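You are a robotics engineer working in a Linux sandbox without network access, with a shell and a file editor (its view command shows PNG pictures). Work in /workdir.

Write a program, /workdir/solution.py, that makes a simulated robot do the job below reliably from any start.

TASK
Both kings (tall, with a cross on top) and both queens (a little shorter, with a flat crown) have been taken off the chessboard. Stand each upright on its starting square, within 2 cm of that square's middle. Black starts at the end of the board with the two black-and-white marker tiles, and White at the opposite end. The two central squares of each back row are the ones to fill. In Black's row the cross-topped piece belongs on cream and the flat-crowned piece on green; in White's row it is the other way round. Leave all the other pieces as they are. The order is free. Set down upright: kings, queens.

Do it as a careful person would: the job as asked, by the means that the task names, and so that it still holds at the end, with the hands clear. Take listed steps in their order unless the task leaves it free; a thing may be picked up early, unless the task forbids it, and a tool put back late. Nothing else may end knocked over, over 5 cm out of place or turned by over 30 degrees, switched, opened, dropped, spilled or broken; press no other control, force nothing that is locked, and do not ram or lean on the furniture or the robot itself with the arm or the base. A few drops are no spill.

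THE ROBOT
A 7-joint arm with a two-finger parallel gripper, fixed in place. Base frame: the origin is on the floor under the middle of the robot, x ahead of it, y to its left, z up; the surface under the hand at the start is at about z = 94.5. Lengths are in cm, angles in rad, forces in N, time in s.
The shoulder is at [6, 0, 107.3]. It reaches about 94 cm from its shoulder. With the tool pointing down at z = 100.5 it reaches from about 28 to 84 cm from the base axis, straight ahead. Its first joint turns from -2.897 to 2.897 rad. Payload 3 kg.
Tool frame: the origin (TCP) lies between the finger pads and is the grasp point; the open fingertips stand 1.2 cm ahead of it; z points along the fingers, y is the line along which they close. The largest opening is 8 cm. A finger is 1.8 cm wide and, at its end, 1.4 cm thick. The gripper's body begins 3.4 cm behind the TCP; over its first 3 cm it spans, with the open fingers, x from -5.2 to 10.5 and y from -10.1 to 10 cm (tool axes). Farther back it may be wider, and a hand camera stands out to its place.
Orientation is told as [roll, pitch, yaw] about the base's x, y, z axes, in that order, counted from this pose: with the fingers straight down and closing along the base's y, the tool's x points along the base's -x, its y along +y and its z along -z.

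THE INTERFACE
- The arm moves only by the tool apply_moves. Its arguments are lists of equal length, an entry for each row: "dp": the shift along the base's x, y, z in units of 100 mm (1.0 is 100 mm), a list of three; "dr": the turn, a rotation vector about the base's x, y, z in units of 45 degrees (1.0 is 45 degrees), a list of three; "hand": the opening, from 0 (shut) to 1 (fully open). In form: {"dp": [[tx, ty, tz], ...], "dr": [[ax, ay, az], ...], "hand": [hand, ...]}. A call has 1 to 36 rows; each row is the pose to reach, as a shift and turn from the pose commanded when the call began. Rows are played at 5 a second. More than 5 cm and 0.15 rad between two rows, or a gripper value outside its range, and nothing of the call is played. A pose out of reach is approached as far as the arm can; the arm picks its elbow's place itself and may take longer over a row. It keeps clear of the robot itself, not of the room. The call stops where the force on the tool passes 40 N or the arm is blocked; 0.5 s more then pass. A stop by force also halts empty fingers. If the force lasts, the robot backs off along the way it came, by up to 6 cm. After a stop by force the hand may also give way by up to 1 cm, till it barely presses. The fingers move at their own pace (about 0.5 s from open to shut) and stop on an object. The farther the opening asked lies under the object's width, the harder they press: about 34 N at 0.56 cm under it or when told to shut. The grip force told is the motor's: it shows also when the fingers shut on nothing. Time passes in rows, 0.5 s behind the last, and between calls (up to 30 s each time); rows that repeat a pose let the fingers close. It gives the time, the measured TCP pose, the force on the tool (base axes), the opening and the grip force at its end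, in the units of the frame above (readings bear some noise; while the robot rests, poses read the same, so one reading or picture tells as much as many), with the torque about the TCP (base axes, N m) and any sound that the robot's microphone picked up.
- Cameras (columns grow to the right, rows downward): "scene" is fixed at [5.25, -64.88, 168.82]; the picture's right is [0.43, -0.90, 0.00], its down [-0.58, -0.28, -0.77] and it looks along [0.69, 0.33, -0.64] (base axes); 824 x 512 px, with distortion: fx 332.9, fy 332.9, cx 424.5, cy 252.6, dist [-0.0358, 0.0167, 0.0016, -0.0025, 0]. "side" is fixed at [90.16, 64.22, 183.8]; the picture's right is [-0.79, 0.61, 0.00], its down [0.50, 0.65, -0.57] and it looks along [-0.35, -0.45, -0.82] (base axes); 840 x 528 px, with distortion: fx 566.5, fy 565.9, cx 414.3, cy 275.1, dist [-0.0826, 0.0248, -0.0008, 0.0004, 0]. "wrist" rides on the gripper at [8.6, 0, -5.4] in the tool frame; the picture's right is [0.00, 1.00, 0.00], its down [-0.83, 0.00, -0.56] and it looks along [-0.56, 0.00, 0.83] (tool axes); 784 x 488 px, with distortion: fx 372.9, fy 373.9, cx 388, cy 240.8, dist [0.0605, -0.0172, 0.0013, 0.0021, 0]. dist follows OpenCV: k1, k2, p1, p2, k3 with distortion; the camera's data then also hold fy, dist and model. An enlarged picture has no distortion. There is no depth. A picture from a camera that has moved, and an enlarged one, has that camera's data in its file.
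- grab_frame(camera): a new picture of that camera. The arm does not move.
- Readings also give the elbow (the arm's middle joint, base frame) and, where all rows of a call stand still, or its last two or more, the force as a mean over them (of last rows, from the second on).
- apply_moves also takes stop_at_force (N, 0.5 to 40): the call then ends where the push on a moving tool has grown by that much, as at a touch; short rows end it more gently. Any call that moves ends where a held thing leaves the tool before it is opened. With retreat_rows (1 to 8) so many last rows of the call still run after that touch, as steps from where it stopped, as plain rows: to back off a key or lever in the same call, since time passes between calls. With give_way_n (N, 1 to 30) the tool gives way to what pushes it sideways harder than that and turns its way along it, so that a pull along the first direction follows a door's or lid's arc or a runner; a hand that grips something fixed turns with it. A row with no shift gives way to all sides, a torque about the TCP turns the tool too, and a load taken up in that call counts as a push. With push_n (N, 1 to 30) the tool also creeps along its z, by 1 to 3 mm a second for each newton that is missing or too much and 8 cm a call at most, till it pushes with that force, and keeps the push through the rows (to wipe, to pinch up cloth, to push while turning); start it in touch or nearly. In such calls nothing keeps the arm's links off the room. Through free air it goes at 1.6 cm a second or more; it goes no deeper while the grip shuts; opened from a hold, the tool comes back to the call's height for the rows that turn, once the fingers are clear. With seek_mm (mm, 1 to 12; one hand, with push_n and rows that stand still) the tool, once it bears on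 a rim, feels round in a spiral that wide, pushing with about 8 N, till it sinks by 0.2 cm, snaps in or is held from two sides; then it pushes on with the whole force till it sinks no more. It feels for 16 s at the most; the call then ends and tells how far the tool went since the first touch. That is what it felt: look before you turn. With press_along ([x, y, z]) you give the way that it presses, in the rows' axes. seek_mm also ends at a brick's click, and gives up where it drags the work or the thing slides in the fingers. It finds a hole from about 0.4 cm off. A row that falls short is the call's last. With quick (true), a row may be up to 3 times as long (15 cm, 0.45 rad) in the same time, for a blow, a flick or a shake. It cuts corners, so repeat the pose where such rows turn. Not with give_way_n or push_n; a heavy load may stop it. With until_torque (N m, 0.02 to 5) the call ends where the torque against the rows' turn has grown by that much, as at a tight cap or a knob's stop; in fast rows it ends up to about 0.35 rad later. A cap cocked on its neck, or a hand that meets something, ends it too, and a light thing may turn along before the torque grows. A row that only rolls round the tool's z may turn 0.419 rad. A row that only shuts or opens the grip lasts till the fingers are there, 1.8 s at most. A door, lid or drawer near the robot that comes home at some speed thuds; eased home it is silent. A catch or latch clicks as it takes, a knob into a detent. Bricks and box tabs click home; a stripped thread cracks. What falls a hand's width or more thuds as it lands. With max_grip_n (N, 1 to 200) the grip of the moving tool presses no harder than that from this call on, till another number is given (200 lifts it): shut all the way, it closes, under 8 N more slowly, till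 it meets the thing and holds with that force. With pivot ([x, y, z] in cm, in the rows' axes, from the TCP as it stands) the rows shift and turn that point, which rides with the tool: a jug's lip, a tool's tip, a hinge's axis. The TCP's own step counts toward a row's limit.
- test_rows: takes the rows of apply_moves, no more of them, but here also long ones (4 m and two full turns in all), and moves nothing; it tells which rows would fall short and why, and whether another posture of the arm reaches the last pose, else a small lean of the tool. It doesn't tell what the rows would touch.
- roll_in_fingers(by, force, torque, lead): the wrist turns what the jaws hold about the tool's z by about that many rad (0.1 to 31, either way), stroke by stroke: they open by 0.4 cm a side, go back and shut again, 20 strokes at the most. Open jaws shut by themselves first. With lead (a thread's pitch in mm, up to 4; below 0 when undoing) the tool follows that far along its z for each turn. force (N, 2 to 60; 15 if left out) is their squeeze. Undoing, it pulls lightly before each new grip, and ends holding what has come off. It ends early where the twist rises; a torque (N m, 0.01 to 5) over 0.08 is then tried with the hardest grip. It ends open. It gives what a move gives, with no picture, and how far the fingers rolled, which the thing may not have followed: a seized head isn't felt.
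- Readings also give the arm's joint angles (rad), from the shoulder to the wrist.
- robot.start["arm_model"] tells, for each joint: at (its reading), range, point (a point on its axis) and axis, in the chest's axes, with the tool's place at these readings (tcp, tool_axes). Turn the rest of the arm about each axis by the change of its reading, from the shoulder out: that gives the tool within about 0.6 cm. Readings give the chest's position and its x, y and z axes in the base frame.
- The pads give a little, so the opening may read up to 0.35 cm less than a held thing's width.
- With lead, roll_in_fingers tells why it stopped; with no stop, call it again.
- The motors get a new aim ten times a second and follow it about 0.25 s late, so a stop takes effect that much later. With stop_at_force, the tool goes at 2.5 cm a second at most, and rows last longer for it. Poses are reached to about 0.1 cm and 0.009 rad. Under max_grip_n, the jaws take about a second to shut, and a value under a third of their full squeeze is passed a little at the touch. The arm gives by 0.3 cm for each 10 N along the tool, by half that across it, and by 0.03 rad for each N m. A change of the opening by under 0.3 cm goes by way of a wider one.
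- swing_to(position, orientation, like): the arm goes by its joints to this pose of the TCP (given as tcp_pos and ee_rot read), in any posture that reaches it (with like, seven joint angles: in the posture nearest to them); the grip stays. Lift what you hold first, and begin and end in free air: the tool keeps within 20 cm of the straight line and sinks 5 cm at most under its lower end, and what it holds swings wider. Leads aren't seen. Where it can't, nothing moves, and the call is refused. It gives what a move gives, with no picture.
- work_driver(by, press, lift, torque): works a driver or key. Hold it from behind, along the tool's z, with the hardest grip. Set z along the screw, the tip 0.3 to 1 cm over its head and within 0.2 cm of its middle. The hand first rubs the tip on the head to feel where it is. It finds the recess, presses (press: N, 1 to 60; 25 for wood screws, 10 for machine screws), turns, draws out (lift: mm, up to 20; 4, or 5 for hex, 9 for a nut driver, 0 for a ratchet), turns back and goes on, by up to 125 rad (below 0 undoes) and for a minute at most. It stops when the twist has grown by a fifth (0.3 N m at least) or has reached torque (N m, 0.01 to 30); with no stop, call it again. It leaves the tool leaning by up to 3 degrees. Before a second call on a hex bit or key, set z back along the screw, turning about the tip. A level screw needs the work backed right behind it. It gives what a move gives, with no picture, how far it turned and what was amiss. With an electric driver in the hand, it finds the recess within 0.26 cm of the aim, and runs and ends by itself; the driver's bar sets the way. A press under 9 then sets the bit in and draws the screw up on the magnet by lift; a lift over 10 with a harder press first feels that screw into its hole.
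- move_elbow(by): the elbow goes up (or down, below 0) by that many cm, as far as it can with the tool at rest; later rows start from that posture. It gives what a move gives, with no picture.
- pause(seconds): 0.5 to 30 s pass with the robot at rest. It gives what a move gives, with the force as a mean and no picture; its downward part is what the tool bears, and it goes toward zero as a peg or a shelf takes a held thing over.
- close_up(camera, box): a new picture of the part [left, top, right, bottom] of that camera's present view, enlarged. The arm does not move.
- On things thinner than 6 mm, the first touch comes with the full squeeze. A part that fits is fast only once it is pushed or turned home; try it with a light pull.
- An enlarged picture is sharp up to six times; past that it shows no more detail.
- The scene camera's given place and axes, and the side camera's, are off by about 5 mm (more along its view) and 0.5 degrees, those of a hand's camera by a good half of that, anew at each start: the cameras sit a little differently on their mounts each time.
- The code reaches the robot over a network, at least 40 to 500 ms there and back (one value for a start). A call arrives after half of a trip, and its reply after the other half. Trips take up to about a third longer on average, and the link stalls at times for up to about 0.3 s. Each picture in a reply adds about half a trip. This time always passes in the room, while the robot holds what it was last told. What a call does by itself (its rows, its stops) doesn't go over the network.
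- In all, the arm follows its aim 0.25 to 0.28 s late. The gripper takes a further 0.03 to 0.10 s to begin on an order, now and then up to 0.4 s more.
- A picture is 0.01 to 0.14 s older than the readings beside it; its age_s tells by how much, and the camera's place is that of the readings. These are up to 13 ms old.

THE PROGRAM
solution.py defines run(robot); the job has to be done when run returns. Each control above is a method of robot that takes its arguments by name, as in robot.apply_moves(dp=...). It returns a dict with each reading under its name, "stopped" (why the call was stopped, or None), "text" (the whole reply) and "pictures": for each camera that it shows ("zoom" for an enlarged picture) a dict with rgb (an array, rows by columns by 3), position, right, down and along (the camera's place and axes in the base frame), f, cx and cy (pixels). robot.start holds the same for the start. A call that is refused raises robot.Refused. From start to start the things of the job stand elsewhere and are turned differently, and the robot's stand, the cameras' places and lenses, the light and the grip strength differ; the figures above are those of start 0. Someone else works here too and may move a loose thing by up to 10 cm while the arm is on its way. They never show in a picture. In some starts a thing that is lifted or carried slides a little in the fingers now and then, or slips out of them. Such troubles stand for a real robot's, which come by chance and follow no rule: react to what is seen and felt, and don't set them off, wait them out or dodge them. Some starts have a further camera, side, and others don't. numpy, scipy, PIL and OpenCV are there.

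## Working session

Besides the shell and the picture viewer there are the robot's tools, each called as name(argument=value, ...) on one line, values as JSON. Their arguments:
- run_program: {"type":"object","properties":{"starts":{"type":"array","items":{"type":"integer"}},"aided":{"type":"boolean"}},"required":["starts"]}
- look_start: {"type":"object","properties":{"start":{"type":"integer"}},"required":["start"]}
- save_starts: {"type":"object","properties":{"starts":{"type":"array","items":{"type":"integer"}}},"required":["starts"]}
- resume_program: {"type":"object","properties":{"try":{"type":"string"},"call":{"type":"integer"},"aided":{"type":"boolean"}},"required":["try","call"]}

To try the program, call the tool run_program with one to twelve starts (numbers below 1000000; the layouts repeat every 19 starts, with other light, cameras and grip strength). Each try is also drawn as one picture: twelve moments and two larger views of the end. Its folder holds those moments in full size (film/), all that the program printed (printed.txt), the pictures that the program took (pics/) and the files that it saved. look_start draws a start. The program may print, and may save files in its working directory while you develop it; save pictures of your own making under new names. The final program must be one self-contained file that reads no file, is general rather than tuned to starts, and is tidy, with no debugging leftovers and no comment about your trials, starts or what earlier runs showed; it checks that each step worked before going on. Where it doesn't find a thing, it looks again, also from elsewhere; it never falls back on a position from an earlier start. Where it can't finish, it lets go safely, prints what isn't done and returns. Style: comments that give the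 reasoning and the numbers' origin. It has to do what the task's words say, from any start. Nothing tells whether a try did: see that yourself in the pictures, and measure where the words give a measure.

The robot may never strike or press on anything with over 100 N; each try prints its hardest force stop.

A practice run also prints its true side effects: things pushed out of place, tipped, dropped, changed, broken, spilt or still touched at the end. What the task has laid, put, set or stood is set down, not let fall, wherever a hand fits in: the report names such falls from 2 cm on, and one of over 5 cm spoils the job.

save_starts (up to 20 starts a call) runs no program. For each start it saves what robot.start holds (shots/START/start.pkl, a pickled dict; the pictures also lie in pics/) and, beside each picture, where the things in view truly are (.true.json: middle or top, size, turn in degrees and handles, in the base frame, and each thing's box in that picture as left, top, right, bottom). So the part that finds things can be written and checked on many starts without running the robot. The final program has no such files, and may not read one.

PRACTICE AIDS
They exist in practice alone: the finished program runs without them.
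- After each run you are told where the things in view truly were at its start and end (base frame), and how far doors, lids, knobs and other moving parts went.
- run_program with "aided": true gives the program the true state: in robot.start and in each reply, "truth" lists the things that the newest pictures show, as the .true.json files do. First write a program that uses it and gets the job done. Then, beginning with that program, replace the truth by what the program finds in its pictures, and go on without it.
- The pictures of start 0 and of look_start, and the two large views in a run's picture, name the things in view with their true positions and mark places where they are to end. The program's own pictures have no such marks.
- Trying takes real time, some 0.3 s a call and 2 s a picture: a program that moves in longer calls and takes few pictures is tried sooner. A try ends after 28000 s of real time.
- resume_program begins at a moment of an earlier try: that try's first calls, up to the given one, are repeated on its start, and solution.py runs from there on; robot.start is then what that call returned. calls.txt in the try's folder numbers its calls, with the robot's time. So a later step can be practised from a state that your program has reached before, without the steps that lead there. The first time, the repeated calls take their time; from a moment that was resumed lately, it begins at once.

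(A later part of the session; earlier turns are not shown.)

```bash
cd /workdir && sed -n 1011,1527p solution.py
```

```text
        aside = np.linalg.norm(np.cross(sight[:, None], offsets), axis=-1) - balls[:, 3]
        cost += 2 * ((aside < 0.6) & (sight @ offsets.T > 0)).any(1) / len(targets)
    for view in earlier:
        cost += 3 * (sight @ unit(view.position - target) > np.cos(np.radians(30)))
    cost[~found | (lowest(joints) < SAFE_HEIGHT)] = np.inf
    best = np.argmin(cost)
    return (positions[best], axes[best]) if np.isfinite(cost[best]) else None


# ---------------------------------------------------------------------------------------------
# Moving
# ---------------------------------------------------------------------------------------------
# Ample for a chess piece.  Squeezed with 20 N or more, a collar can dig into a pad and cling.
GRIP_FORCE = 12


class Setback(Exception):
    """A step didn't go as planned; the job looks again and plans anew."""


class Unreachable(Setback):
    """The arm can't make a move, and has touched nothing in trying."""


class Arm:
    """The robot's controls in terms of tool poses, with the newest readings."""

    def __init__(self, robot):
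        self.robot = robot
        self.opening = min(robot.start["gripper_width"], 8.0)
        self._read(robot.start)
        self.aim = self.position, self.axes

    def _read(self, reply):
        self.position = np.array(reply["tcp_pos"], float)
        self.axes = Rotation.from_euler("xyz", reply["ee_rot"]).as_matrix() @ TOOL_DOWN
        self.joints = np.array(reply["joint angles"], float)
        self.width = reply["gripper_width"]

    def _call(self, control, goal, **arguments):
        """Runs a control that is to end at the goal pose.  Returns why it didn't, or None."""
        try:
            reply = control(**arguments)
        except self.robot.Refused as refusal:
            raise Unreachable(f"a move was refused ({refusal})") from refusal
        self._read(reply)
        off = np.linalg.norm(self.position - goal[0])
        # Rows count from the commanded pose: the one asked for, unless the call was cut short.
        short = reply["stopped"] or "out of reach" in reply["text"] or off > 0.8
        self.aim = (self.position, self.axes) if short else goal
        return reply["stopped"] or ("it fell short" if off > 1.5 else None)

    def _play(self, positions, axes, **options):
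        """Plays the poses as rows, 36 to a call."""
        for first in range(0, len(positions), 36):
            rows = slice(first, first + 36)
            shifts = (positions[rows] - self.aim[0]) / 10
            turns = Rotation.from_matrix(axes[rows] @ self.aim[1].T).as_rotvec() / (np.pi / 4)
            stopped = self._call(self.robot.apply_moves, (positions[rows][-1], axes[rows][-1]),
                                 dp=shifts.tolist(), dr=turns.tolist(),
                                 hand=[self.opening / 8] * len(shifts), **options)
            if stopped:
                return stopped
        return None

    def move(self, points, axes=None, step=2.0, **options):
        """Goes straight from point to point, `step` cm a row at most, and turns to the axes for
        each, if there are any.  Returns why it ended early, or None."""
        poses = [self.aim, *zip(points, itertools.repeat(self.aim[1]) if axes is None else axes)]
        positions, turned = [], []
        for (start, start_axes), (end, end_axes) in zip(poses, poses[1:]):
            twist = Rotation.from_matrix(end_axes @ start_axes.T).as_rotvec()
            rows = int(max(np.linalg.norm(end - start) / step, np.linalg.norm(twist) / 0.1)) + 1
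            share = np.arange(1, rows + 1)[:, None] / rows
            positions.append(start + share * (end - start))
            turned.append(turn(share * twist) @ start_axes)
        return self._play(np.vstack(positions), np.vstack(turned), **options)

    def must_move(self, points, axes=None, step=2.0, **options):
        stopped = self.move(points, axes, step, **options)
        if stopped:
            raise Setback(f"a move ended early ({stopped})")

    def settle(self, position):
        """Takes out the 0.1 to 0.4 cm that the arm is left off by after a longer move."""
        for _ in range(2):
            error = position - self.position
            if np.linalg.norm(error) > 0.12:
                self.must_move([self.aim[0] + error])
                self.aim = position, self.aim[1]

    def set_fingers(self, opening):
        """Three rows and the rest behind them outlast the fingers' lag and travel."""
        self.opening = opening
        for _ in range(2):      # a call may be cut short by news of an earlier slip
            if not self._play(np.tile(self.aim[0], (3, 1)), np.tile(self.aim[1], (3, 1, 1)),
                              max_grip_n=GRIP_FORCE):
                break

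    @property
    def holding(self):
        """The pieces are between 0.4 (a king's cross) and 3.2 (foot) wide; empty fingers read 0."""
        return self.opening == 0 and 0.15 < self.width < 3.3

    def carry(self, position, axes):
        """Takes an upright hand to another upright pose, on an arc round the shoulder.  Only
        friction keeps a piece from sliding out sideways, so each stretch of up to 80 cm eases in
        and out over a whole call: that pulls on it with under a hundredth of its weight."""
        (goal,), _ = solve_arm(position, axes)
        # The hand turns the way round that keeps the last joint within its range.
        spin = Rotation.from_matrix(axes @ self.aim[1].T).as_rotvec()[2]
        spin = np.unwrap([(goal - self.joints) @ [1, 0, 1, 0, 0, 0, -1], spin])[1]
        start, end = (np.array([bearing(p), reach(p), p[2]]) for p in (self.aim[0], position))
        length = np.linalg.norm((end - start) * [max(start[1], end[1]), 1, 1])
        stretches = int(max(length / 80, abs(spin) / 3)) + 1
        ease = (1 - np.cos(np.arange(1, 37) * np.pi / 36)) / 2
        share = (np.arange(stretches)[:, None] + ease).reshape(-1, 1) / stretches
        angle, radius, height = (start + share * (end - start)).T
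        positions = np.c_[(SHOULDER + radius[:, None] * heading(angle))[:, :2], height]
        stopped = self._play(positions, turn(share * spin * UP) @ self.aim[1])
        if stopped:
            raise Setback(f"a carry ended early ({stopped})")

    def travel(self, position, axes):
        """Goes by the joints to a pose in free air.  A long swing may stray or be refused, so
        the big joints go 0.9 rad at a time.  Where the hand would sag on the way, the shoulder
        lifts it and the wrist keeps it from tilting."""
        (goal,), (found,) = solve_arm(position, axes)
        if not found:
            raise Unreachable("a pose is out of reach")
        legs = int(np.abs(goal - self.joints)[:4].max() / 0.9) + 1
        for lift in (0, 0.1, 0.2, 0.3, 0.45):
            stops = np.linspace(self.joints, goal, max(legs, 3 if lift else 1) + 1)
            between = stops[1:-1]
            raised = np.minimum(lift, between[:, 1] - farthest_back(between[:, 0]))
            between[:, 1] -= raised
            between[:, 5] = np.minimum(between[:, 5] + raised, JOINT_MAX[5])
            heights = lowest(np.linspace(stops[:-1], stops[1:], 7, axis=1).reshape(-1, 7))
            if heights.min() > min(heights[0], heights[-1], SAFE_HEIGHT) - 0.5:
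                break
        for joints in stops[1:]:
            self._swing(joints)

    def _swing(self, joints, halvings=2):
        """Swings to a posture.  If that is refused, it goes in halves, which stray less."""
        tool = link_frames(joints)[0, 6]
        angles = Rotation.from_matrix(tool[:3, :3] @ TOOL_DOWN).as_euler("xyz")
        try:
            stopped = self._call(self.robot.swing_to, (tool[:3, 3], tool[:3, :3]),
                                 position=tool[:3, 3].tolist(), orientation=angles.tolist(),
                                 like=joints.tolist())
        except Unreachable:
            if not halvings:
                raise
            for stop in ((self.joints + joints) / 2, joints):
                self._swing(stop, halvings - 1)
            return
        if stopped:
            raise Setback(f"a swing ended early ({stopped})")


# ---------------------------------------------------------------------------------------------
# The job
# ---------------------------------------------------------------------------------------------
ROYALS = [f"{colour} {kind}" for colour in ("white", "black") for kind in PROFILE]
ROUNDS = 24             # a job without setbacks takes five to eight
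NEAR_ENOUGH = 1.2       # from a square's middle: 2 are allowed, and pictures tell it to 0.5
# Rings of survey poses: reach, height, the camera's side (degrees from the outer side) and lean.
# The camera looks past the fingers, so two rings look outward and the last one inward.
SURVEY_RINGS = [(36, 134, 180, 0), (64, 130, 180, -5), (56, 130, 0, 0)]
# Each survey is turned by some degrees, so that it sees apart what the others had in a line.
SURVEY_TURNS = (0, 18, -18, 9, -9, 27, -27)


class Job:
    def __init__(self, robot):
        self.robot, self.arm = robot, Arm(robot)
        self.mount = np.zeros(6)    # the hand camera's error on its mount
        self.board, self.board_sure = None, False
        self.surveys, self.survey_views = 0, []
        self.most_surveys = 4       # the first, and three more for pieces that it doesn't show
        self.pieces = {}            # by name: the pieces, as they were last seen
        self.lost = {}              # by name: those that were no longer there
        self.dropped = set()        # names of those that fell, and are still to be set down
        self.stands = []            # where pieces were found standing on the table
        self.targets = {}           # by name: the ways to the pieces' squares
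        self.failed = []            # ways that ended in a setback
        self.may_hop = True         # till a hop meets something that the pictures didn't show
        self.way = None             # the way that the hand has gone down, if any
        self.held = None            # the held piece, in the tool's axes
        self.origin = None          # where its foot was, and the way there

    def unsure(self):
        return len(self.pieces) < len(ROYALS) or any(p.doubtful for p in self.pieces.values())

    def at_home(self, piece):
        return (piece.standing and piece.name not in self.dropped
                and np.linalg.norm(piece.foot - self.board.home(piece)) < NEAR_ENOUGH)

    def note(self, piece):
        self.pieces[piece.name] = piece
        self.lost.pop(piece.name, None)

    def lose(self, piece):
        self.pieces.pop(piece.name, None)
        self.lost[piece.name] = piece
        if not piece.doubtful:      # then it has gone somewhere else, and new surveys may show it
            self.most_surveys = self.surveys + 3

    # ----- Looking ---------------------------------------------------------------------------
    def picture(self):
        view = View(self.robot.grab_frame(camera="wrist")["pictures"]["wrist"], self.arm)
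        view.remount(self.mount)
        return view

    def look(self, *wish):
        """A list with the view that comes nearest to the wish; empty if the arm can't give one."""
        pose = choose_look(*wish)
        if pose is None:
            return []
        try:
            self.arm.travel(*pose)
        except Unreachable:
            return []
        return [self.picture()]

    def look_at(self, piece, earlier):
        """A further view.  A standing piece shows its outline from the side, a lying one from
        above."""
        others = [p for p in self.pieces.values() if not piece.overlaps(p)]
        balls = np.vstack([self.board.balls()] + [p.balls() for p in others])
        targets = piece.point(np.array([[1.0], [3.5], [6.0], [8.0]]))
        rise = 48 if piece.standing else 70
        return self.look(targets, 70 * len(earlier), rise, 31, balls, earlier)

    def survey(self):
        """Views of all the table within reach, from high above."""
        arm, views = self.arm, []
        turned = SURVEY_TURNS[self.surveys % len(SURVEY_TURNS)]
        angles = np.radians(np.array([-54, -18, 18, 54]) + turned)
        self.surveys += 1
        for radius, height, side, lean in SURVEY_RINGS:
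            for angle in angles if bearing(arm.position) < 0 else angles[::-1]:
                position = np.r_[(SHOULDER + radius * heading(angle))[:2], height]
                arm.travel(position, tool_axes(angle + np.radians(side), np.radians(lean)))
                views.append(self.picture())
        self.survey_views = views
        return list(views)

    def find_board(self):
        """Measures the board and returns the views taken for that."""
        views = self.survey()
        board = locate_board(views)
        if board is None:
            raise Setback("the board isn't in sight")
        # Three close views from different sides, so that each bare square shows in one of them.
        for side, rise, distance in ((0, 62, 36), (-90, 75, 34), (180, 95, 34)):
            views += self.look([board.middle], side, rise, distance)
        fitted = measure_board(views, board)
        board = fitted and read_board(views, fitted[0])
        if board is None:
            raise Setback("the board's squares or marker tiles couldn't be made out")
        for piece in list(self.pieces.values()):
            if self.at_home(piece):     # if the board has been moved, what stood on it went along
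                self.note(replace(piece, foot=board.home(piece)))
        self.board, self.board_sure, self.mount, self.targets = board, True, fitted[1], {}
        return views

    def examine(self, guess):
        """Looks at a guess from two sides and notes the piece, if it is one.  Real pieces score
        0.54 or more.  Seams and grooves stay under 0.45 upright; lying they may get to 0.56 in
        one view, but seldom pass 0.5 in two."""
        views = self.look_at(guess, [])
        if not views or (piece := identify(guess, views, self.board)).score < 0.35:
            return
        views += self.look_at(piece, views)
        piece = identify(piece, views, self.board)
        twin = replace(piece, kind="king" if piece.kind == "queen" else "queen")
        if not piece.standing and twin.name in self.lost and piece.name not in self.lost:
            piece = fit_resting(twin, views)    # lying, the two kinds look much alike
        if piece.score < (0.5 if piece.standing else 0.52 if len(views) > 1 else 0.6):
            return
        rival, gone = self.pieces.get(piece.name), self.lost.get(piece.name)
        if gone and np.linalg.norm(piece.foot - gone.foot) < 25:    # as far as pieces roll
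            piece.score += 0.08     # that settles the doubt
        if not rival or (piece.score > rival.score and not self.at_home(rival)):
            self.note(piece)
            if piece.standing:
                self.stands.append(piece.foot)

    def search(self, views):
        """Examines what the views suggest till all pieces are known: standing ones first, then
        those that lie flat, then those that rest on something."""
        for scan, *height in ((scan_standing,), (scan_lying, 1.25), (scan_lying, 2.5)):
            if not views or not self.unsure():
                return
            for guess in scan(views, self.board, *height):
                if self.unsure() and not any(guess.overlaps(p) for p in self.pieces.values()):
                    self.examine(guess)

    def find_pieces(self, views):
        """A lost piece is sought round its last place first, then all over the table."""
        for piece, side in itertools.product(list(self.lost.values()), (0, 120, 240)):
            views += self.look([piece.foot], side, 62, 40)
        self.search(views)
        while self.unsure() and self.surveys < self.most_surveys:
            self.search(self.survey())

    def confirm(self, piece):
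        """Checks that the piece is where it is thought to be, and notes where exactly.  A bare
        square among other pieces may score 0.47 in one view, but not 0.42 in several."""
        views = []
        for needed in (0.52, 0.42, 0.42):
            views += self.look_at(piece, views)
            if views and (seen := fit_resting(piece, views)).score > needed:
                self.note(replace(seen, score=max(seen.score, piece.score)))
                return True
        # With the rim of its foot on the frame's lip, a piece leans by 4 degrees and scores less.
        if len(views) > 1 and self.at_home(seen) and fit_leaning(seen, views).score > 0.47:
            self.note(seen)
            return True
        self.lose(piece)
        return False

    # ----- Handling --------------------------------------------------------------------------
    def take(self, piece, way):
        """Goes down to the piece and closes the fingers on it."""
        arm = self.arm
        arm.travel(way.path[0], way.axes[0])
        self.way, arm.opening = way, way.opening
        arm.must_move(way.path[1:2], way.axes[1:2])
        # Someone may have moved it meanwhile.  From here it scores 0.56 or more, its empty place
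        # 0.32 at the most, and it is located to 0.3 cm.  On the board neighbours hide half of it.
        needed = 0.25 if self.board.under(piece.foot) and piece.standing else 0.42
        seen = fit_resting(piece, [self.picture()])
        shift = (seen.point(way.grip[0]) - piece.point(way.grip[0])) * [1, 1, 0]
        if seen.score < needed or np.linalg.norm(shift) > 1.0:
            raise Setback(f"the {piece.name} isn't where it was seen")
        self.way = way = way.shifted(shift)
        touched = arm.move(way.path[1:], way.axes[1:], step=1.0, stop_at_force=4)
        if np.linalg.norm(arm.position - way.path[3]) > 0.7:
            raise Setback(f"the hand didn't get to the {piece.name} ({touched})")
        arm.settle(arm.position + 0.2 * UP if touched else way.path[3])
        arm.set_fingers(0)
        if not arm.holding:
            raise Setback(f"the fingers missed the {piece.name}")
        # The fingers bring the piece to the middle between them.
        height, lean = way.grip[0], np.radians(way.grip[1])
        gripped = (seen.point(height) - arm.position) @ arm.axes * [1, 0, 1]
        axis = np.array([np.sin(lean), 0, -np.cos(lean)])
        self.held = replace(seen, foot=gripped - height * axis, axis=axis)
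        self.origin = seen.foot, way

    def check_hold(self):
        if not self.arm.holding:
            raise Setback(f"the {self.held.name} slipped out")

    def hop(self, target):
        """Carries the piece just taken low over the ground, and leaves it at the target."""
        arm, above = self.arm, self.way.path[2]
        shift = (target - self.origin[0]) * [1, 1, 0]
        stopped = arm.move([above, above + shift], step=1.0, stop_at_force=4)
        self.way = self.way.shifted((arm.aim[0] - above) * [1, 1, 0])
        self.check_hold()
        if stopped:
            self.may_hop = False
            raise Setback(f"the {self.held.name} met something ({stopped})")
        self.set_down()

    def put(self, target, way):
        """Carries the held piece over all others, and leaves it with its foot at the target."""
        arm = self.arm
        self.rise()
        self.check_hold()
        upright = way.grip[1] == 0
        (arm.carry if upright else arm.travel)(way.path[0], way.axes[0])
        self.check_hold()
        view = self.picture()
        if self.board_sure and self.board.under(target):
            self.board_sure = board_in_place(view, self.board)
            if not self.board_sure:
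                raise Setback("the board isn't where it was seen")
        held = replace(self.held, foot=arm.position + arm.axes @ self.held.foot,
                       axis=arm.axes @ self.held.axis)
        seen = fit_held(held, view, arm)
        end = target - way.axes[3] @ self.held.foot
        # If the piece hangs askew (by up to 0.8 at its foot), the foot and the fingers share the
        # error, since both have to pass between the neighbours.  How far it has slid down is left
        # to the touch.  Half hidden by the fingers, it scores only 0.3 to 0.55.
        if seen.score > 0.3:
            end -= (seen.foot - held.foot) * [0.5, 0.5, 0]
        self.way = way = way.shifted(end - way.path[3])
        arm.settle(way.path[0])
        self.set_down(arm.move(way.path[1:3], way.axes[1:3], step=1.5, stop_at_force=4))

    def set_down(self, stopped=None):
        """Lowers the held piece the last bit, unless that has been `stopped` already, and leaves
        it.  A stop comes 0.25 s late; at 0.4 cm/s that adds 3 N, too little to tip the piece."""
        arm, end = self.arm, self.way.path[3]
        stopped = stopped or arm.move([end - 1.2 * UP], step=0.08, stop_at_force=2)
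        self.check_hold()
        # A piece that has slid in the fingers touches early, by 4 if it hangs by its very top.
        # On the board, a touch more than 2 early is rather one on a neighbour.
        early = 2 if self.board.under(end) else 4.2
        if not stopped or "force" not in stopped or np.linalg.norm(arm.position - end) > early:
            raise Setback(f"the {self.held.name} didn't come to rest ({stopped})")
        self.release()

    def release(self):
        self.arm.set_fingers(self.way.opening if self.way else OPENING)
        self.held = None
        self.rise()

    def rise(self):
        """Leaves by the way that the hand came down, if it did, up to carrying height."""
        if self.way:
            above = np.flatnonzero(self.way.path[:, 2] > self.arm.position[2] + 0.5)[::-1]
            if len(above):
                self.arm.must_move(self.way.path[above], self.way.axes[above], step=1.5)
            self.way = None

    def recover(self):
        """After a setback: puts back what is held and brings the hand up into free air."""
        arm, board = self.arm, self.board
        if self.held and arm.holding:
            self.put(*self.origin)
        elif self.held:
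            # It has slipped out, and may stand under the hand.  A fall of under 3 does no harm.
            foot = np.r_[arm.position[:2], board.table_z + BOARD_RISE * board.under(arm.position)]
            piece = replace(self.held, foot=foot, axis=UP)
            if (arm.position + arm.axes @ self.held.foot - foot)[2] > 3:
                self.dropped.add(piece.name)
            self.lose(piece)
            self.release()
            self.confirm(piece)
        elif self.way:
            self.release()

    def let_go(self):
        """The last resort: lowers what is held where it is till it touches, and leaves it."""
        arm, top = self.arm, self.arm.position
        arm.move([np.r_[top[:2], TABLE_Z]], step=0.3, stop_at_force=3)
        arm.set_fingers(OPENING)
        arm.move([top + 6 * UP])

    # ----- The whole -------------------------------------------------------------------------
    def plan(self):
        """The next piece, as it is and as it is to rest, and the ways to take and to put it."""
        board = self.board
        # A lost piece may still be there unseen, so its place is kept clear of too.
        pieces = [*self.pieces.values(), *self.lost.values()]
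        sources = {p: Ways(p, board) for p in self.pieces.values() if not self.at_home(p)}
        for piece in sources:
            if piece.name not in self.targets:
                placed = replace(piece, foot=board.home(piece), axis=UP)
                self.targets[piece.name] = Ways(placed, board, tips=TIPS)
        targets = {p: self.targets[p.name] for p in sources}
        for piece in choose_order(sources, targets, pieces, board):
            others = [p for p in pieces if p is not piece]
            takes, puts = (ways[piece].best(others, self.failed) for ways in (sources, targets))
            spots, clutter = free_spots(piece, others, board, self.stands, self.survey_views)
            spots = [(spot, hop and self.may_hop) for spot, hop in spots]
            plan = choose_transfer(piece, takes, puts, others, self.failed, board, spots, clutter)
            if plan:
                return piece, *plan
        return None

    def step(self):
        """Looks, and moves one piece.  Returns whether another round is called for."""
        views = [] if self.board_sure else self.find_board()
        for piece in list(self.pieces.values()):
            if not self.at_home(piece):
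                self.confirm(piece)
        self.find_pieces(views)
        plan = self.plan()
        if plan is None:
            # The last look: a piece may have been disturbed after it was set down.
            placed = [p for p in self.pieces.values() if self.at_home(p)]
            return not all([self.confirm(p) and self.at_home(self.pieces[p.name]) for p in placed])
        piece, goal, take, put = plan
        try:
            self.take(piece, take)
            if put:
                self.put(goal.foot, put)
            else:
                self.hop(goal.foot)
        except Setback:
            self.failed += [take, put] if self.held and put else [take]
            raise
        self.dropped.discard(piece.name)
        self.note(goal)
        if self.at_home(goal):
            self.confirm(goal)
        return True

    def work(self):
        arm = self.arm
        # 130 is well above all things; the first swing begins from there.
        arm.move([np.r_[arm.position[:2], max(arm.position[2], 130)]], step=4)
        for round_ in range(ROUNDS + 1):
            try:
                self.recover()
                if round_ == ROUNDS or not self.step():
                    break
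            except Setback as setback:
                print(f"Setback: {setback}.")
        if arm.holding:
            self.let_go()
        for name in ROYALS:
            if name not in self.pieces:
                print(f"Not done: the {name} wasn't found.")
            elif not self.at_home(self.pieces[name]):
                print(f"Not done: the {name} wasn't set down on its square.")


def run(robot):
    Job(robot).work()
```

run_program(starts=[2024,2025,2026,2027,2028,2029,2030,2031,2032,2033])

```text
start 2024: the program ran to its end; ended at 320 s after 130 calls; force stops 0; side effects: none; picture: runs/048_start2024/film.png
truly, at the start (base frame, cm): chess king middle [75.0, -7.1, 99.3], turned 36.0 degrees; square e8 top [53.6, 42.8, 98.1], turned 1.0 degrees; chess queen middle [79.0, -0.3, 98.8], turned 91.0 degrees; square d8 top [49.7, 42.7, 98.1], turned 1.0 degrees; chess king middle [62.0, -7.0, 99.3], turned -176.0 degrees; square e1 top [54.1, 15.3, 98.1], turned 1.0 degrees; chess queen middle [48.2, -5.8, 98.8], turned -150.0 degrees; square d1 top [50.2, 15.2, 98.1], turned 1.0 degrees; chess bishop middle [46.4, 15.2, 102.0], turned -179.0 degrees; chess pawn middle [46.2, 19.1, 101.1], turned -2.0 degrees; chess knight middle [42.1, 15.2, 101.9], turned 150.0 degrees; chess knight middle [58.0, 23.3, 101.9], turned 60.0 degrees; chess pawn middle [50.1, 27.1, 101.1], turned -26.0 degrees; chess pawn middle [42.4, 19.0, 101.1], turned -176.0 degrees; chess pawn middle [54.0, 27.0, 101.1], turned 58.0 degrees; chess bishop middle [58.0, 15.4, 102.0], turned 81.0 degrees
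truly, at the end (base frame, cm): chess king middle [53.4, 42.6, 102.9], turned 39.0 degrees; square e8 top [53.6, 42.8, 98.1], turned 1.0 degrees; chess queen middle [49.9, 42.5, 102.4], turned -119.0 degrees; square d8 top [49.7, 42.7, 98.1], turned 1.0 degrees; chess king middle [54.0, 15.6, 102.9], turned 149.0 degrees; square e1 top [54.1, 15.3, 98.1], turned 1.0 degrees; chess queen middle [50.1, 15.6, 102.4], turned 177.0 degrees; square d1 top [50.2, 15.2, 98.1], turned 1.0 degrees; chess knight middle [42.1, 15.2, 101.9], turned 150.0 degrees; chess bishop middle [46.4, 15.2, 102.0], turned -179.0 degrees; chess rook middle [38.4, 15.0, 101.7], turned -118.0 degrees; chess pawn middle [42.4, 19.0, 101.1], turned -176.0 degrees; chess pawn middle [46.2, 19.1, 101.1], turned -2.0 degrees; chess pawn middle [38.3, 19.1, 101.1], turned -74.0 degrees; chess bishop middle [58.0, 15.4, 102.0], turned 81.0 degrees; chess pawn middle [58.1, 19.3, 101.1], turned -169.0 degrees
truly, parts that move: clock start key slides from 0 (shut) to 2 (open) mm: -0 at the start, -0 to -0 on the way, -0 at the end; clock lever turns from -4 (shut) to 4 (open) degrees: -3.5 at the start, -3.5 to -3.5 on the way, -3.5 at the end

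start 2025: the program ran to its end; ended at 318 s after 154 calls; force stops 0; side effects: none; picture: runs/048_start2025/film.png
truly, at the start (base frame, cm): chess king middle [77.4, 9.5, 99.3], turned 175.0 degrees; square e8 top [73.3, 47.8, 98.1], turned 1.0 degrees; chess queen middle [81.0, -14.8, 98.8], turned -10.0 degrees; square d8 top [69.4, 47.7, 98.1], turned 1.0 degrees; chess king middle [83.8, -2.6, 99.3], turned -89.0 degrees; square e1 top [73.8, 20.3, 98.1], turned 1.0 degrees; chess queen middle [53.7, 0.7, 98.8], turned -92.0 degrees; square d1 top [69.9, 20.2, 98.1], turned 1.0 degrees
truly, at the end (base frame, cm): chess king middle [73.4, 47.7, 102.9], turned -159.0 degrees; square e8 top [73.3, 47.8, 98.1], turned 1.0 degrees; chess queen middle [69.7, 47.5, 102.4], turned 125.0 degrees; square d8 top [69.4, 47.7, 98.1], turned 1.0 degrees; chess king middle [73.8, 20.4, 102.9], turned -130.0 degrees; square e1 top [73.8, 20.3, 98.1], turned 1.0 degrees; chess queen middle [69.9, 20.4, 102.4], turned -135.0 degrees; square d1 top [69.9, 20.2, 98.1], turned 1.0 degrees; chess knight middle [61.8, 20.2, 101.9], turned 150.0 degrees; chess bishop middle [66.1, 20.2, 102.0], turned -179.0 degrees; chess rook middle [58.1, 20.0, 101.7], turned -118.0 degrees; chess pawn middle [62.1, 24.0, 101.1], turned -176.0 degrees; chess pawn middle [65.9, 24.1, 101.1], turned -2.0 degrees; chess pawn middle [58.0, 24.1, 101.1], turned -74.0 degrees; chess bishop middle [77.7, 20.4, 102.0], turned 81.0 degrees; chess pawn middle [77.8, 24.3, 101.1], turned -169.0 degrees
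truly, parts that move: clock start key slides from 0 (shut) to 2 (open) mm: -0 at the start, -0 to -0 on the way, -0 at the end; clock reset key slides from 0 (shut) to 2 (open) mm: -0 at the start, -0 to -0 on the way, -0 at the end; clock lever turns from -4 (shut) to 4 (open) degrees: -3.5 at the start, -3.5 to -3.5 on the way, -3.5 at the end

start 2026: the program ran to its end; ended at 345 s after 149 calls; force stops 0; side effects: none; picture: runs/048_start2026/film.png
truly, at the start (base frame, cm): chess king middle [92.3, -3.0, 99.3], turned 64.0 degrees; square e8 top [56.3, 52.8, 98.1], turned 1.0 degrees; chess queen middle [74.0, 10.0, 98.8], turned 0.0 degrees; square d8 top [52.4, 52.7, 98.1], turned 1.0 degrees; chess king middle [56.6, -13.4, 99.3], turned 61.0 degrees; square e1 top [56.8, 25.3, 98.1], turned 1.0 degrees; chess queen middle [37.8, -6.1, 98.8], turned -177.0 degrees; square d1 top [52.9, 25.2, 98.1], turned 1.0 degrees; chess rook middle [41.1, 25.0, 101.7], turned -118.0 degrees; chess knight middle [44.8, 25.2, 101.9], turned 150.0 degrees; chess pawn middle [41.0, 29.1, 101.1], turned -74.0 degrees; chess bishop middle [49.1, 25.2, 102.0], turned -179.0 degrees; chess pawn middle [45.1, 29.0, 101.1], turned -176.0 degrees; chess pawn middle [48.9, 29.1, 101.1], turned -2.0 degrees; chess bishop middle [60.7, 25.4, 102.0], turned 81.0 degrees; chess pawn middle [52.8, 37.1, 101.1], turned -26.0 degrees
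truly, at the end (base frame, cm): chess king middle [56.4, 52.2, 102.9], turned 139.0 degrees; square e8 top [56.3, 52.8, 98.1], turned 1.0 degrees; chess queen middle [52.6, 52.4, 102.4], turned 132.0 degrees; square d8 top [52.4, 52.7, 98.1], turned 1.0 degrees; chess king middle [56.6, 25.5, 102.9], turned 22.0 degrees; square e1 top [56.8, 25.3, 98.1], turned 1.0 degrees; chess queen middle [52.8, 25.4, 102.4], turned 148.0 degrees; square d1 top [52.9, 25.2, 98.1], turned 1.0 degrees; chess pawn middle [48.7, 41.0, 101.1], turned -27.0 degrees; chess pawn middle [52.6, 44.9, 101.1], turned -158.0 degrees; chess pawn middle [44.9, 48.6, 101.1], turned -156.0 degrees; chess knight middle [44.8, 52.4, 101.9], turned -50.0 degrees; chess bishop middle [48.5, 52.7, 102.0], turned -37.0 degrees; chess pawn middle [52.8, 37.1, 101.1], turned -26.0 degrees; chess pawn middle [40.7, 48.5, 101.1], turned -16.0 degrees; chess pawn middle [56.3, 48.7, 101.1], turned -87.0 degrees
truly, parts that move: top drawer slides from 0 (shut) to 300 (open) mm: 0 at the start, 0 to 0 on the way, 0 at the end; clock start key slides from 0 (shut) to 2 (open) mm: -0 at the start, -0 to -0 on the way, -0 at the end; clock lever turns from -4 (shut) to 4 (open) degrees: -3.5 at the start, -3.5 to -3.5 on the way, -3.5 at the end; clock reset key slides from 0 (shut) to 2 (open) mm: -0 at the start, -0 to -0 on the way, -0 at the end

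start 2027: the program ran to its end; ended at 361 s after 153 calls; force stops 0; side effects: none; picture: runs/048_start2027/film.png
truly, at the start (base frame, cm): chess king middle [98.1, -5.5, 99.3], turned 155.0 degrees; square e8 top [75.5, 52.8, 98.1], turned 1.0 degrees; chess queen middle [54.4, -0.1, 98.8], turned 91.0 degrees; square d8 top [71.6, 52.7, 98.1], turned 1.0 degrees; chess king middle [74.6, 2.2, 99.3], turned 126.0 degrees; square e1 top [76.0, 25.3, 98.1], turned 1.0 degrees; chess queen middle [51.1, 6.4, 98.8], turned 0.0 degrees; square d1 top [72.1, 25.2, 98.1], turned 1.0 degrees; chess rook middle [60.3, 25.0, 101.7], turned -118.0 degrees; chess pawn middle [60.2, 29.1, 101.1], turned -74.0 degrees; chess knight middle [64.0, 25.2, 101.9], turned 150.0 degrees; chess pawn middle [64.3, 29.0, 101.1], turned -176.0 degrees; chess pawn middle [59.9, 48.5, 101.1], turned -16.0 degrees; chess bishop middle [68.3, 25.2, 102.0], turned -179.0 degrees; chess pawn middle [68.1, 29.1, 101.1], turned -2.0 degrees; chess rook middle [59.7, 52.5, 101.7], turned 90.0 degrees
truly, at the end (base frame, cm): chess king middle [75.6, 52.5, 102.9], turned -118.0 degrees; square e8 top [75.5, 52.8, 98.1], turned 1.0 degrees; chess queen middle [71.7, 52.6, 102.4], turned 170.0 degrees; square d8 top [71.6, 52.7, 98.1], turned 1.0 degrees; chess king middle [75.9, 25.6, 102.9], turned 84.0 degrees; square e1 top [76.0, 25.3, 98.1], turned 1.0 degrees; chess queen middle [72.0, 25.4, 102.4], turned -77.0 degrees; square d1 top [72.1, 25.2, 98.1], turned 1.0 degrees; chess knight middle [64.0, 25.2, 101.9], turned 150.0 degrees; chess bishop middle [68.3, 25.2, 102.0], turned -179.0 degrees; chess rook middle [60.3, 25.0, 101.7], turned -118.0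 degrees; chess pawn middle [68.1, 29.1, 101.1], turned -2.0 degrees; chess pawn middle [64.3, 29.0, 101.1], turned -176.0 degrees; chess pawn middle [60.2, 29.1, 101.1], turned -74.0 degrees; chess bishop middle [79.9, 25.4, 102.0], turned 81.0 degrees; chess pawn middle [80.0, 29.3, 101.1], turned -169.0 degrees
truly, parts that move: top drawer slides from 0 (shut) to 300 (open) mm: 0 at the start, 0 to 0 on the way, 0 at the end; clock start key slides from 0 (shut) to 2 (open) mm: -0 at the start, -0 to -0 on the way, -0 at the end; clock lever turns from -4 (shut) to 4 (open) degrees: -3.5 at the start, -3.5 to -3.5 on the way, -3.5 at the end; clock reset key slides from 0 (shut) to 2 (open) mm: -0 at the start, -0 to -0 on the way, -0 at the end

start 2028: the program ran to its end; ended at 365 s after 162 calls; force stops 0; side effects: none; picture: runs/048_start2028/film.png
truly, at the start (base frame, cm): chess king middle [82.4, -1.1, 99.3], turned 97.0 degrees; square e8 top [55.0, 42.8, 98.1], turned 1.0 degrees; chess queen middle [91.3, 2.1, 98.8], turned -173.0 degrees; square d8 top [51.1, 42.7, 98.1], turned 1.0 degrees; chess king middle [65.9, -19.9, 99.3], turned 12.0 degrees; square e1 top [55.5, 15.3, 98.1], turned 1.0 degrees; chess queen middle [39.8, -12.8, 98.8], turned 90.0 degrees; square d1 top [51.6, 15.2, 98.1], turned 1.0 degrees; chess knight middle [43.5, 15.2, 101.9], turned 150.0 degrees; chess bishop middle [47.8, 15.2, 102.0], turned -179.0 degrees; chess rook middle [39.8, 15.0, 101.7], turned -118.0 degrees; chess bishop middle [59.4, 15.4, 102.0], turned 81.0 degrees; chess pawn middle [43.8, 19.0, 101.1], turned -176.0 degrees; chess pawn middle [47.6, 19.1, 101.1], turned -2.0 degrees; chess pawn middle [39.7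, 19.1, 101.1], turned -74.0 degrees; chess pawn middle [59.5, 19.3, 101.1], turned -169.0 degrees
truly, at the end (base frame, cm): chess king middle [54.8, 42.6, 102.9], turned 110.0 degrees; square e8 top [55.0, 42.8, 98.1], turned 1.0 degrees; chess queen middle [51.2, 42.5, 102.4], turned -35.0 degrees; square d8 top [51.1, 42.7, 98.1], turned 1.0 degrees; chess king middle [55.4, 15.5, 102.9], turned -12.0 degrees; square e1 top [55.5, 15.3, 98.1], turned 1.0 degrees; chess queen middle [51.6, 14.9, 102.4], turned 81.0 degrees; square d1 top [51.6, 15.2, 98.1], turned 1.0 degrees; chess knight middle [43.5, 42.4, 101.9], turned -50.0 degrees; chess pawn middle [47.4, 31.0, 101.1], turned -27.0 degrees; chess pawn middle [43.6, 38.6, 101.1], turned -156.0 degrees; chess bishop middle [47.2, 42.7, 102.0], turned -37.0 degrees; chess pawn middle [51.3, 34.9, 101.1], turned -158.0 degrees; chess pawn middle [39.4, 38.5, 101.1], turned -16.0 degrees; chess rook middle [39.2, 42.5, 101.7], turned 90.0 degrees; chess pawn middle [51.5, 27.1, 101.1], turned -26.0 degrees
truly, parts that move: top drawer slides from 0 (shut) to 300 (open) mm: 0 at the start, 0 to 0 on the way, 0 at the end; clock lever turns from -4 (shut) to 4 (open) degrees: -3.5 at the start, -3.5 to -3.5 on the way, -3.5 at the end; clock start key slides from 0 (shut) to 2 (open) mm: -0 at the start, -0 to -0 on the way, -0 at the end; clock reset key slides from 0 (shut) to 2 (open) mm: -0 at the start, -0 to -0 on the way, -0 at the end

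start 2029: the program ran to its end; ended at 336 s after 152 calls; force stops 0; side effects: none; picture: runs/048_start2029/film.png
truly, at the start (base frame, cm): chess king middle [71.4, 28.6, 99.3], turned -76.0 degrees; square e8 top [57.2, -47.0, 98.1], turned 136.0 degrees; chess queen middle [72.9, 1.3, 98.8], turned -42.0 degrees; square d8 top [60.0, -49.7, 98.1], turned 136.0 degrees; chess king middle [76.2, 6.2, 99.3], turned -2.0 degrees; square e1 top [76.3, -27.2, 98.1], turned 136.0 degrees; chess queen middle [91.9, -21.2, 98.8], turned 135.0 degrees; square d1 top [79.1, -30.0, 98.1], turned 136.0 degrees; clock lever middle [45.3, 21.3, 100.5], turned to -3.5 degrees (shut -4.0, open 4.0); chess clock middle [46.3, 22.3, 97.1], turned 135.0 degrees; clock start key middle [49.6, 24.0, 97.9], slid to -0.0 (shut 0.0, open 0.2); clock reset key middle [48.0, 25.5, 97.9], slid to -0.0 (shut 0.0, open 0.2); wooden tray middle [32.0, 33.8, 97.0], turned 135.0 degrees; chess rook middle [67.9, -19.2, 101.7], turned 65.0 degrees; chess pawn middle [65.1, -21.9, 101.1], turned 0.0 degrees; chess pawn middle [68.0, -24.6, 101.1], turned -135.0 degrees
truly, at the end (base frame, cm): chess king middle [57.3, -46.9, 102.9], turned -61.0 degrees; square e8 top [57.2, -47.0, 98.1], turned 136.0 degrees; chess queen middle [60.0, -49.7, 102.4], turned -100.0 degrees; square d8 top [60.0, -49.7, 98.1], turned 136.0 degrees; chess king middle [76.4, -27.0, 102.9], turned 92.0 degrees; square e1 top [76.3, -27.2, 98.1], turned 136.0 degrees; chess queen middle [78.9, -30.1, 102.4], turned -172.0 degrees; square d1 top [79.1, -30.0, 98.1], turned 136.0 degrees; chess rook middle [67.9, -19.2, 101.7], turned 65.0 degrees; chess bishop middle [73.5, -24.6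, 102.0], turned -144.0 degrees; chess pawn middle [65.1, -21.9, 101.1], turned 0.0 degrees; chess pawn middle [68.0, -24.6, 101.1], turned -135.0 degrees; chess pawn middle [70.6, -27.2, 101.1], turned -34.0 degrees; chess knight middle [67.9, -30.1, 101.9], turned -165.0 degrees; chess bishop middle [81.8, -32.6, 102.0], turned -44.0 degrees; chess pawn middle [68.1, -35.6, 101.1], turned -167.0 degrees
truly, parts that move: clock lever turns from -4 (shut) to 4 (open) degrees: -3.5 at the start, -3.5 to -3.5 on the way, -3.5 at the end; clock start key slides from 0 (shut) to 2 (open) mm: -0 at the start, -0 to -0 on the way, -0 at the end; clock reset key slides from 0 (shut) to 2 (open) mm: -0 at the start, -0 to -0 on the way, -0 at the end; submit key slides from 0 (shut) to 1 (open) mm: -0 at the start, -0 to -0 on the way, -0 at the end; new game key slides from 0 (shut) to 1 (open) mm: -0 at the start, -0 to -0 on the way, -0 at the end; console power button slides from 0 (shut) to 2 (open) mm: -0 at the start, -0 to -0 on the way, -0 at the end; emergency stop button slides from 0 (shut) to 6 (open) mm: 0 at the start, 0 to 0 on the way, 0 at the end

start 2030: the program ran to its end; ended at 307 s after 138 calls; force stops 0; side effects: none; picture: runs/048_start2030/film.png
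truly, at the start (base frame, cm): chess king middle [67.9, -5.7, 99.3], turned -52.0 degrees; square e8 top [48.7, 42.8, 98.1], turned 1.0 degrees; chess queen middle [80.2, 2.0, 98.8], turned 89.0 degrees; square d8 top [44.8, 42.7, 98.1], turned 1.0 degrees; chess king middle [62.0, 0.0, 99.3], turned 0.0 degrees; square e1 top [49.2, 15.3, 98.1], turned 1.0 degrees; chess queen middle [44.9, -19.0, 98.8], turned -43.0 degrees; square d1 top [45.3, 15.2, 98.1], turned 1.0 degrees; chess bishop middle [53.1, 15.4, 102.0], turned 81.0 degrees; chess bishop middle [41.5, 15.2, 102.0], turned -179.0 degrees; chess knight middle [37.2, 15.2, 101.9], turned 150.0 degrees; chess rook middle [60.8, 15.5, 101.7], turned -70.0 degrees; chess rook middle [33.5, 15.0, 101.7], turned -118.0 degrees; chess pawn middle [53.2, 19.3, 101.1], turned -169.0 degrees; chess pawn middle [41.3, 19.1, 101.1], turned -2.0 degrees; chess pawn middle [56.9, 19.3, 101.1], turned 90.0 degrees
truly, at the end (base frame, cm): chess king middle [48.8, 42.5, 102.9], turned 38.0 degrees; square e8 top [48.7, 42.8, 98.1], turned 1.0 degrees; chess queen middle [45.1, 42.5, 102.4], turned -126.0 degrees; square d8 top [44.8, 42.7, 98.1], turned 1.0 degrees; chess king middle [49.4, 15.5, 102.9], turned 5.0 degrees; square e1 top [49.2, 15.3, 98.1], turned 1.0 degrees; chess queen middle [45.3, 15.4, 102.4], turned -71.0 degrees; square d1 top [45.3, 15.2, 98.1], turned 1.0 degrees; chess knight middle [37.2, 42.4, 101.9], turned -50.0 degrees; chess pawn middle [37.3, 38.6, 101.1], turned -156.0 degrees; chess pawn middle [41.1, 31.0, 101.1], turned -27.0 degrees; chess pawn middle [33.1, 38.5, 101.1], turned -16.0 degrees; chess bishop middle [40.9, 42.7, 102.0], turned -37.0 degrees; chess rook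 middle [32.9, 42.5, 101.7], turned 90.0 degrees; chess pawn middle [45.0, 34.9, 101.1], turned -158.0 degrees; chess pawn middle [45.2, 27.1, 101.1], turned -26.0 degrees
truly, parts that move: top drawer slides from 0 (shut) to 300 (open) mm: 0 at the start, 0 to 0 on the way, 0 at the end; clock start key slides from 0 (shut) to 2 (open) mm: -0 at the start, -0 to -0 on the way, -0 at the end; clock lever turns from -4 (shut) to 4 (open) degrees: -3.5 at the start, -3.5 to -3.5 on the way, -3.5 at the end; clock reset key slides from 0 (shut) to 2 (open) mm: -0 at the start, -0 to -0 on the way, -0 at the end

start 2031: the program ran to its end; ended at 378 s after 161 calls; force stops 0; side effects: none; picture: runs/048_start2031/film.png
truly, at the start (base frame, cm): chess king middle [89.4, -10.1, 99.3], turned -89.0 degrees; square e8 top [58.6, 42.8, 98.1], turned 1.0 degrees; chess queen middle [83.5, -20.6, 98.8], turned -45.0 degrees; square d8 top [54.7, 42.7, 98.1], turned 1.0 degrees; chess king middle [56.0, -12.6, 99.3], turned 179.0 degrees; square e1 top [59.1, 15.3, 98.1], turned 1.0 degrees; chess queen middle [49.8, 3.9, 98.8], turned -74.0 degrees; square d1 top [55.2, 15.2, 98.1], turned 1.0 degrees; chess knight middle [47.1, 15.2, 101.9], turned 150.0 degrees; chess bishop middle [51.4, 15.2, 102.0], turned -179.0 degrees; chess rook middle [43.4, 15.0, 101.7], turned -118.0 degrees; chess bishop middle [63.0, 15.4, 102.0], turned 81.0 degrees; chess pawn middle [51.2, 19.1, 101.1], turned -2.0 degrees; chess pawn middle [47.4, 19.0, 101.1], turned -176.0 degrees; chess pawn middle [43.3, 19.1, 101.1], turned -74.0 degrees; chess pawn middle [63.1, 19.3, 101.1], turned -169.0 degrees
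truly, at the end (base frame, cm): chess king middle [58.5, 42.7, 102.9], turned -103.0 degrees; square e8 top [58.6, 42.8, 98.1], turned 1.0 degrees; chess queen middle [54.9, 42.4, 102.4], turned 100.0 degrees; square d8 top [54.7, 42.7, 98.1], turned 1.0 degrees; chess king middle [59.1, 15.6, 102.9], turned 149.0 degrees; square e1 top [59.1, 15.3, 98.1], turned 1.0 degrees; chess queen middle [55.2, 15.5, 102.4], turned -152.0 degrees; square d1 top [55.2, 15.2, 98.1], turned 1.0 degrees; chess knight middle [47.1, 42.4, 101.9], turned -50.0 degrees; chess pawn middle [47.2, 38.6, 101.1], turned -156.0 degrees; chess bishop middle [50.8, 42.7, 102.0], turned -37.0 degrees; chess pawn middle [51.0, 31.0, 101.1], turned -27.0 degrees; chess pawn middle [54.9, 34.9, 101.1], turned -158.0 degrees; chess pawn middle [43.0, 38.5, 101.1], turned -16.0 degrees; chess rook middle [42.8, 42.5, 101.7], turned 90.0 degrees; chess pawn middle [58.6, 38.7, 101.1], turned -87.0 degrees
truly, parts that move: top drawer slides from 0 (shut) to 300 (open) mm: 0 at the start, 0 to 0 on the way, 0 at the end; clock start key slides from 0 (shut) to 2 (open) mm: -0 at the start, -0 to -0 on the way, -0 at the end; clock lever turns from -4 (shut) to 4 (open) degrees: -3.5 at the start, -3.5 to -3.5 on the way, -3.5 at the end; clock reset key slides from 0 (shut) to 2 (open) mm: -0 at the start, -0 to -0 on the way, -0 at the end

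start 2032: the program ran to its end; ended at 305 s after 143 calls; force stops 0; side effects: none; picture: runs/048_start2032/film.png
truly, at the start (base frame, cm): chess king middle [89.8, 10.9, 99.3], turned 0.0 degrees; square e8 top [64.8, 56.6, 98.1], turned 1.0 degrees; chess queen middle [95.6, 4.8, 98.8], turned -145.0 degrees; square d8 top [60.9, 56.5, 98.1], turned 1.0 degrees; chess king middle [69.8, -4.7, 99.3], turned 81.0 degrees; square e1 top [65.3, 29.1, 98.1], turned 1.0 degrees; chess queen middle [40.6, 9.8, 98.8], turned 160.0 degrees; square d1 top [61.3, 29.0, 98.1], turned 1.0 degrees; chess rook middle [49.6, 28.8, 101.7], turned -118.0 degrees; chess pawn middle [49.5, 32.9, 101.1], turned -74.0 degrees; chess knight middle [53.2, 29.0, 101.9], turned 150.0 degrees; chess pawn middle [53.6, 32.8, 101.1], turned -176.0 degrees; chess bishop middle [57.5, 29.0, 102.0], turned -179.0 degrees; chess pawn middle [57.4, 32.9, 101.1], turned -2.0 degrees; chess pawn middle [57.2, 44.8, 101.1], turned -27.0 degrees; chess pawn middle [61.2, 40.9, 101.1], turned -26.0 degrees
truly, at the end (base frame, cm): chess king middle [64.8, 56.2, 102.9], turned 36.0 degrees; square e8 top [64.8, 56.6, 98.1], turned 1.0 degrees; chess queen middle [60.9, 56.4, 102.4], turned -16.0 degrees; square d8 top [60.9, 56.5, 98.1], turned 1.0 degrees; chess king middle [65.2, 29.3, 102.9], turned 37.0 degrees; square e1 top [65.3, 29.1, 98.1], turned 1.0 degrees; chess queen middle [61.3, 29.2, 102.4], turned 97.0 degrees; square d1 top [61.3, 29.0, 98.1], turned 1.0 degrees; chess pawn middle [57.2, 44.8, 101.1], turned -27.0 degrees; chess pawn middle [61.0, 48.7, 101.1], turned -158.0 degrees; chess knight middle [53.3, 56.2, 101.9], turned -50.0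 degrees; chess pawn middle [53.3, 52.4, 101.1], turned -156.0 degrees; chess bishop middle [57.0, 56.5, 102.0], turned -37.0 degrees; chess pawn middle [49.2, 52.3, 101.1], turned -16.0 degrees; chess pawn middle [61.2, 40.9, 101.1], turned -26.0 degrees; chess rook middle [49.0, 56.3, 101.7], turned 90.0 degrees
truly, parts that move: top drawer slides from 0 (shut) to 300 (open) mm: 0 at the start, 0 to 0 on the way, 0 at the end; clock start key slides from 0 (shut) to 2 (open) mm: -0 at the start, -0 to -0 on the way, -0 at the end; clock lever turns from -4 (shut) to 4 (open) degrees: -3.5 at the start, -3.5 to -3.5 on the way, -3.5 at the end; clock reset key slides from 0 (shut) to 2 (open) mm: -0 at the start, -0 to -0 on the way, -0 at the end

start 2033: the program ran to its end; ended at 357 s after 138 calls; force stops 0; side effects: none; picture: runs/048_start2033/film.png
truly, at the start (base frame, cm): chess king middle [65.0, 1.5, 99.3], turned 122.0 degrees; square e8 top [63.9, 52.1, 98.1], turned 1.0 degrees; chess queen middle [85.9, -6.6, 98.8], turned -3.0 degrees; square d8 top [60.0, 52.0, 98.1], turned 1.0 degrees; chess king middle [43.5, 1.6, 99.3], turned 5.0 degrees; square e1 top [64.4, 24.6, 98.1], turned 1.0 degrees; chess queen middle [53.9, -0.5, 98.8], turned 154.0 degrees; square d1 top [60.5, 24.5, 98.1], turned 1.0 degrees; chess rook middle [48.7, 24.3, 101.7], turned -118.0 degrees; chess pawn middle [48.6, 28.4, 101.1], turned -74.0 degrees; chess knight middle [52.4, 24.5, 101.9], turned 150.0 degrees; chess pawn middle [52.7, 28.3, 101.1], turned -176.0 degrees; chess bishop middle [56.7, 24.5, 102.0], turned -179.0 degrees; chess pawn middle [56.5, 28.4, 101.1], turned -2.0 degrees; chess pawn middle [56.3, 40.3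, 101.1], turned -27.0 degrees; chess pawn middle [48.3, 47.8, 101.1], turned -16.0 degrees
truly, at the end (base frame, cm): chess king middle [64.1, 51.8, 102.9], turned -152.0 degrees; square e8 top [63.9, 52.1, 98.1], turned 1.0 degrees; chess queen middle [60.2, 51.8, 102.4], turned 130.0 degrees; square d8 top [60.0, 52.0, 98.1], turned 1.0 degrees; chess king middle [64.3, 24.8, 102.9], turned -43.0 degrees; square e1 top [64.4, 24.6, 98.1], turned 1.0 degrees; chess queen middle [60.4, 24.7, 102.4], turned 120.0 degrees; square d1 top [60.5, 24.5, 98.1], turned 1.0 degrees; chess knight middle [52.4, 24.5, 101.9], turned 150.0 degrees; chess bishop middle [56.7, 24.5, 102.0], turned -179.0 degrees; chess rook middle [48.7, 24.3, 101.7], turned -118.0 degrees; chess pawn middle [56.5, 28.4, 101.1], turned -2.0 degrees; chess pawn middle [52.7, 28.3, 101.1], turned -176.0 degrees; chess pawn middle [48.6, 28.4, 101.1], turned -74.0 degrees; chess bishop middle [68.3, 24.7, 102.0], turned 81.0 degrees; chess pawn middle [68.4, 28.6, 101.1], turned -169.0 degrees
truly, parts that move: clock start key slides from 0 (shut) to 2 (open) mm: -0 at the start, -0 to -0 on the way, -0 at the end; clock reset key slides from 0 (shut) to 2 (open) mm: -0 at the start, -0 to -0 on the way, -0 at the end; top drawer slides from 0 (shut) to 300 (open) mm: 0 at the start, 0 to 0 on the way, 0 at the end; clock lever turns from -4 (shut) to 4 (open) degrees: -3.5 at the start, -3.5 to -3.5 on the way, -3.5 at the end
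```

```bash
cd /workdir; for d in runs/048_start*; do echo "== $d"; cat $d/printed.txt; grep -i -E "thud|slip|left the|fell" $d/calls.txt | head -5; done; ls runs/048_start2024; head -20 runs/048_start2024/calls.txt; cp solution.py bak/final_048.py; cp -r src bak/src_048
```

```text
== runs/048_start2024
== runs/048_start2025
== runs/048_start2026
== runs/048_start2027
== runs/048_start2028
== runs/048_start2029
== runs/048_start2030
== runs/048_start2031
== runs/048_start2032
== runs/048_start2033
calls.txt
film
film.png
pics
printed.txt
solution.py
1 0.9 s apply_moves
2 2.9 s swing_to
3 3.3 s grab_frame
4 6.0 s swing_to
5 6.4 s grab_frame
6 8.8 s swing_to
7 9.2 s grab_frame
8 11.7 s swing_to
9 12.2 s grab_frame
10 14.8 s swing_to
11 15.2 s grab_frame
12 17.6 s swing_to
13 18.1 s grab_frame
14 21.2 s swing_to
15 21.6 s grab_frame
16 24.0 s swing_to
17 24.4 s grab_frame
18 30.0 s swing_to
19 30.4 s grab_frame
20 32.5 s swing_to
```

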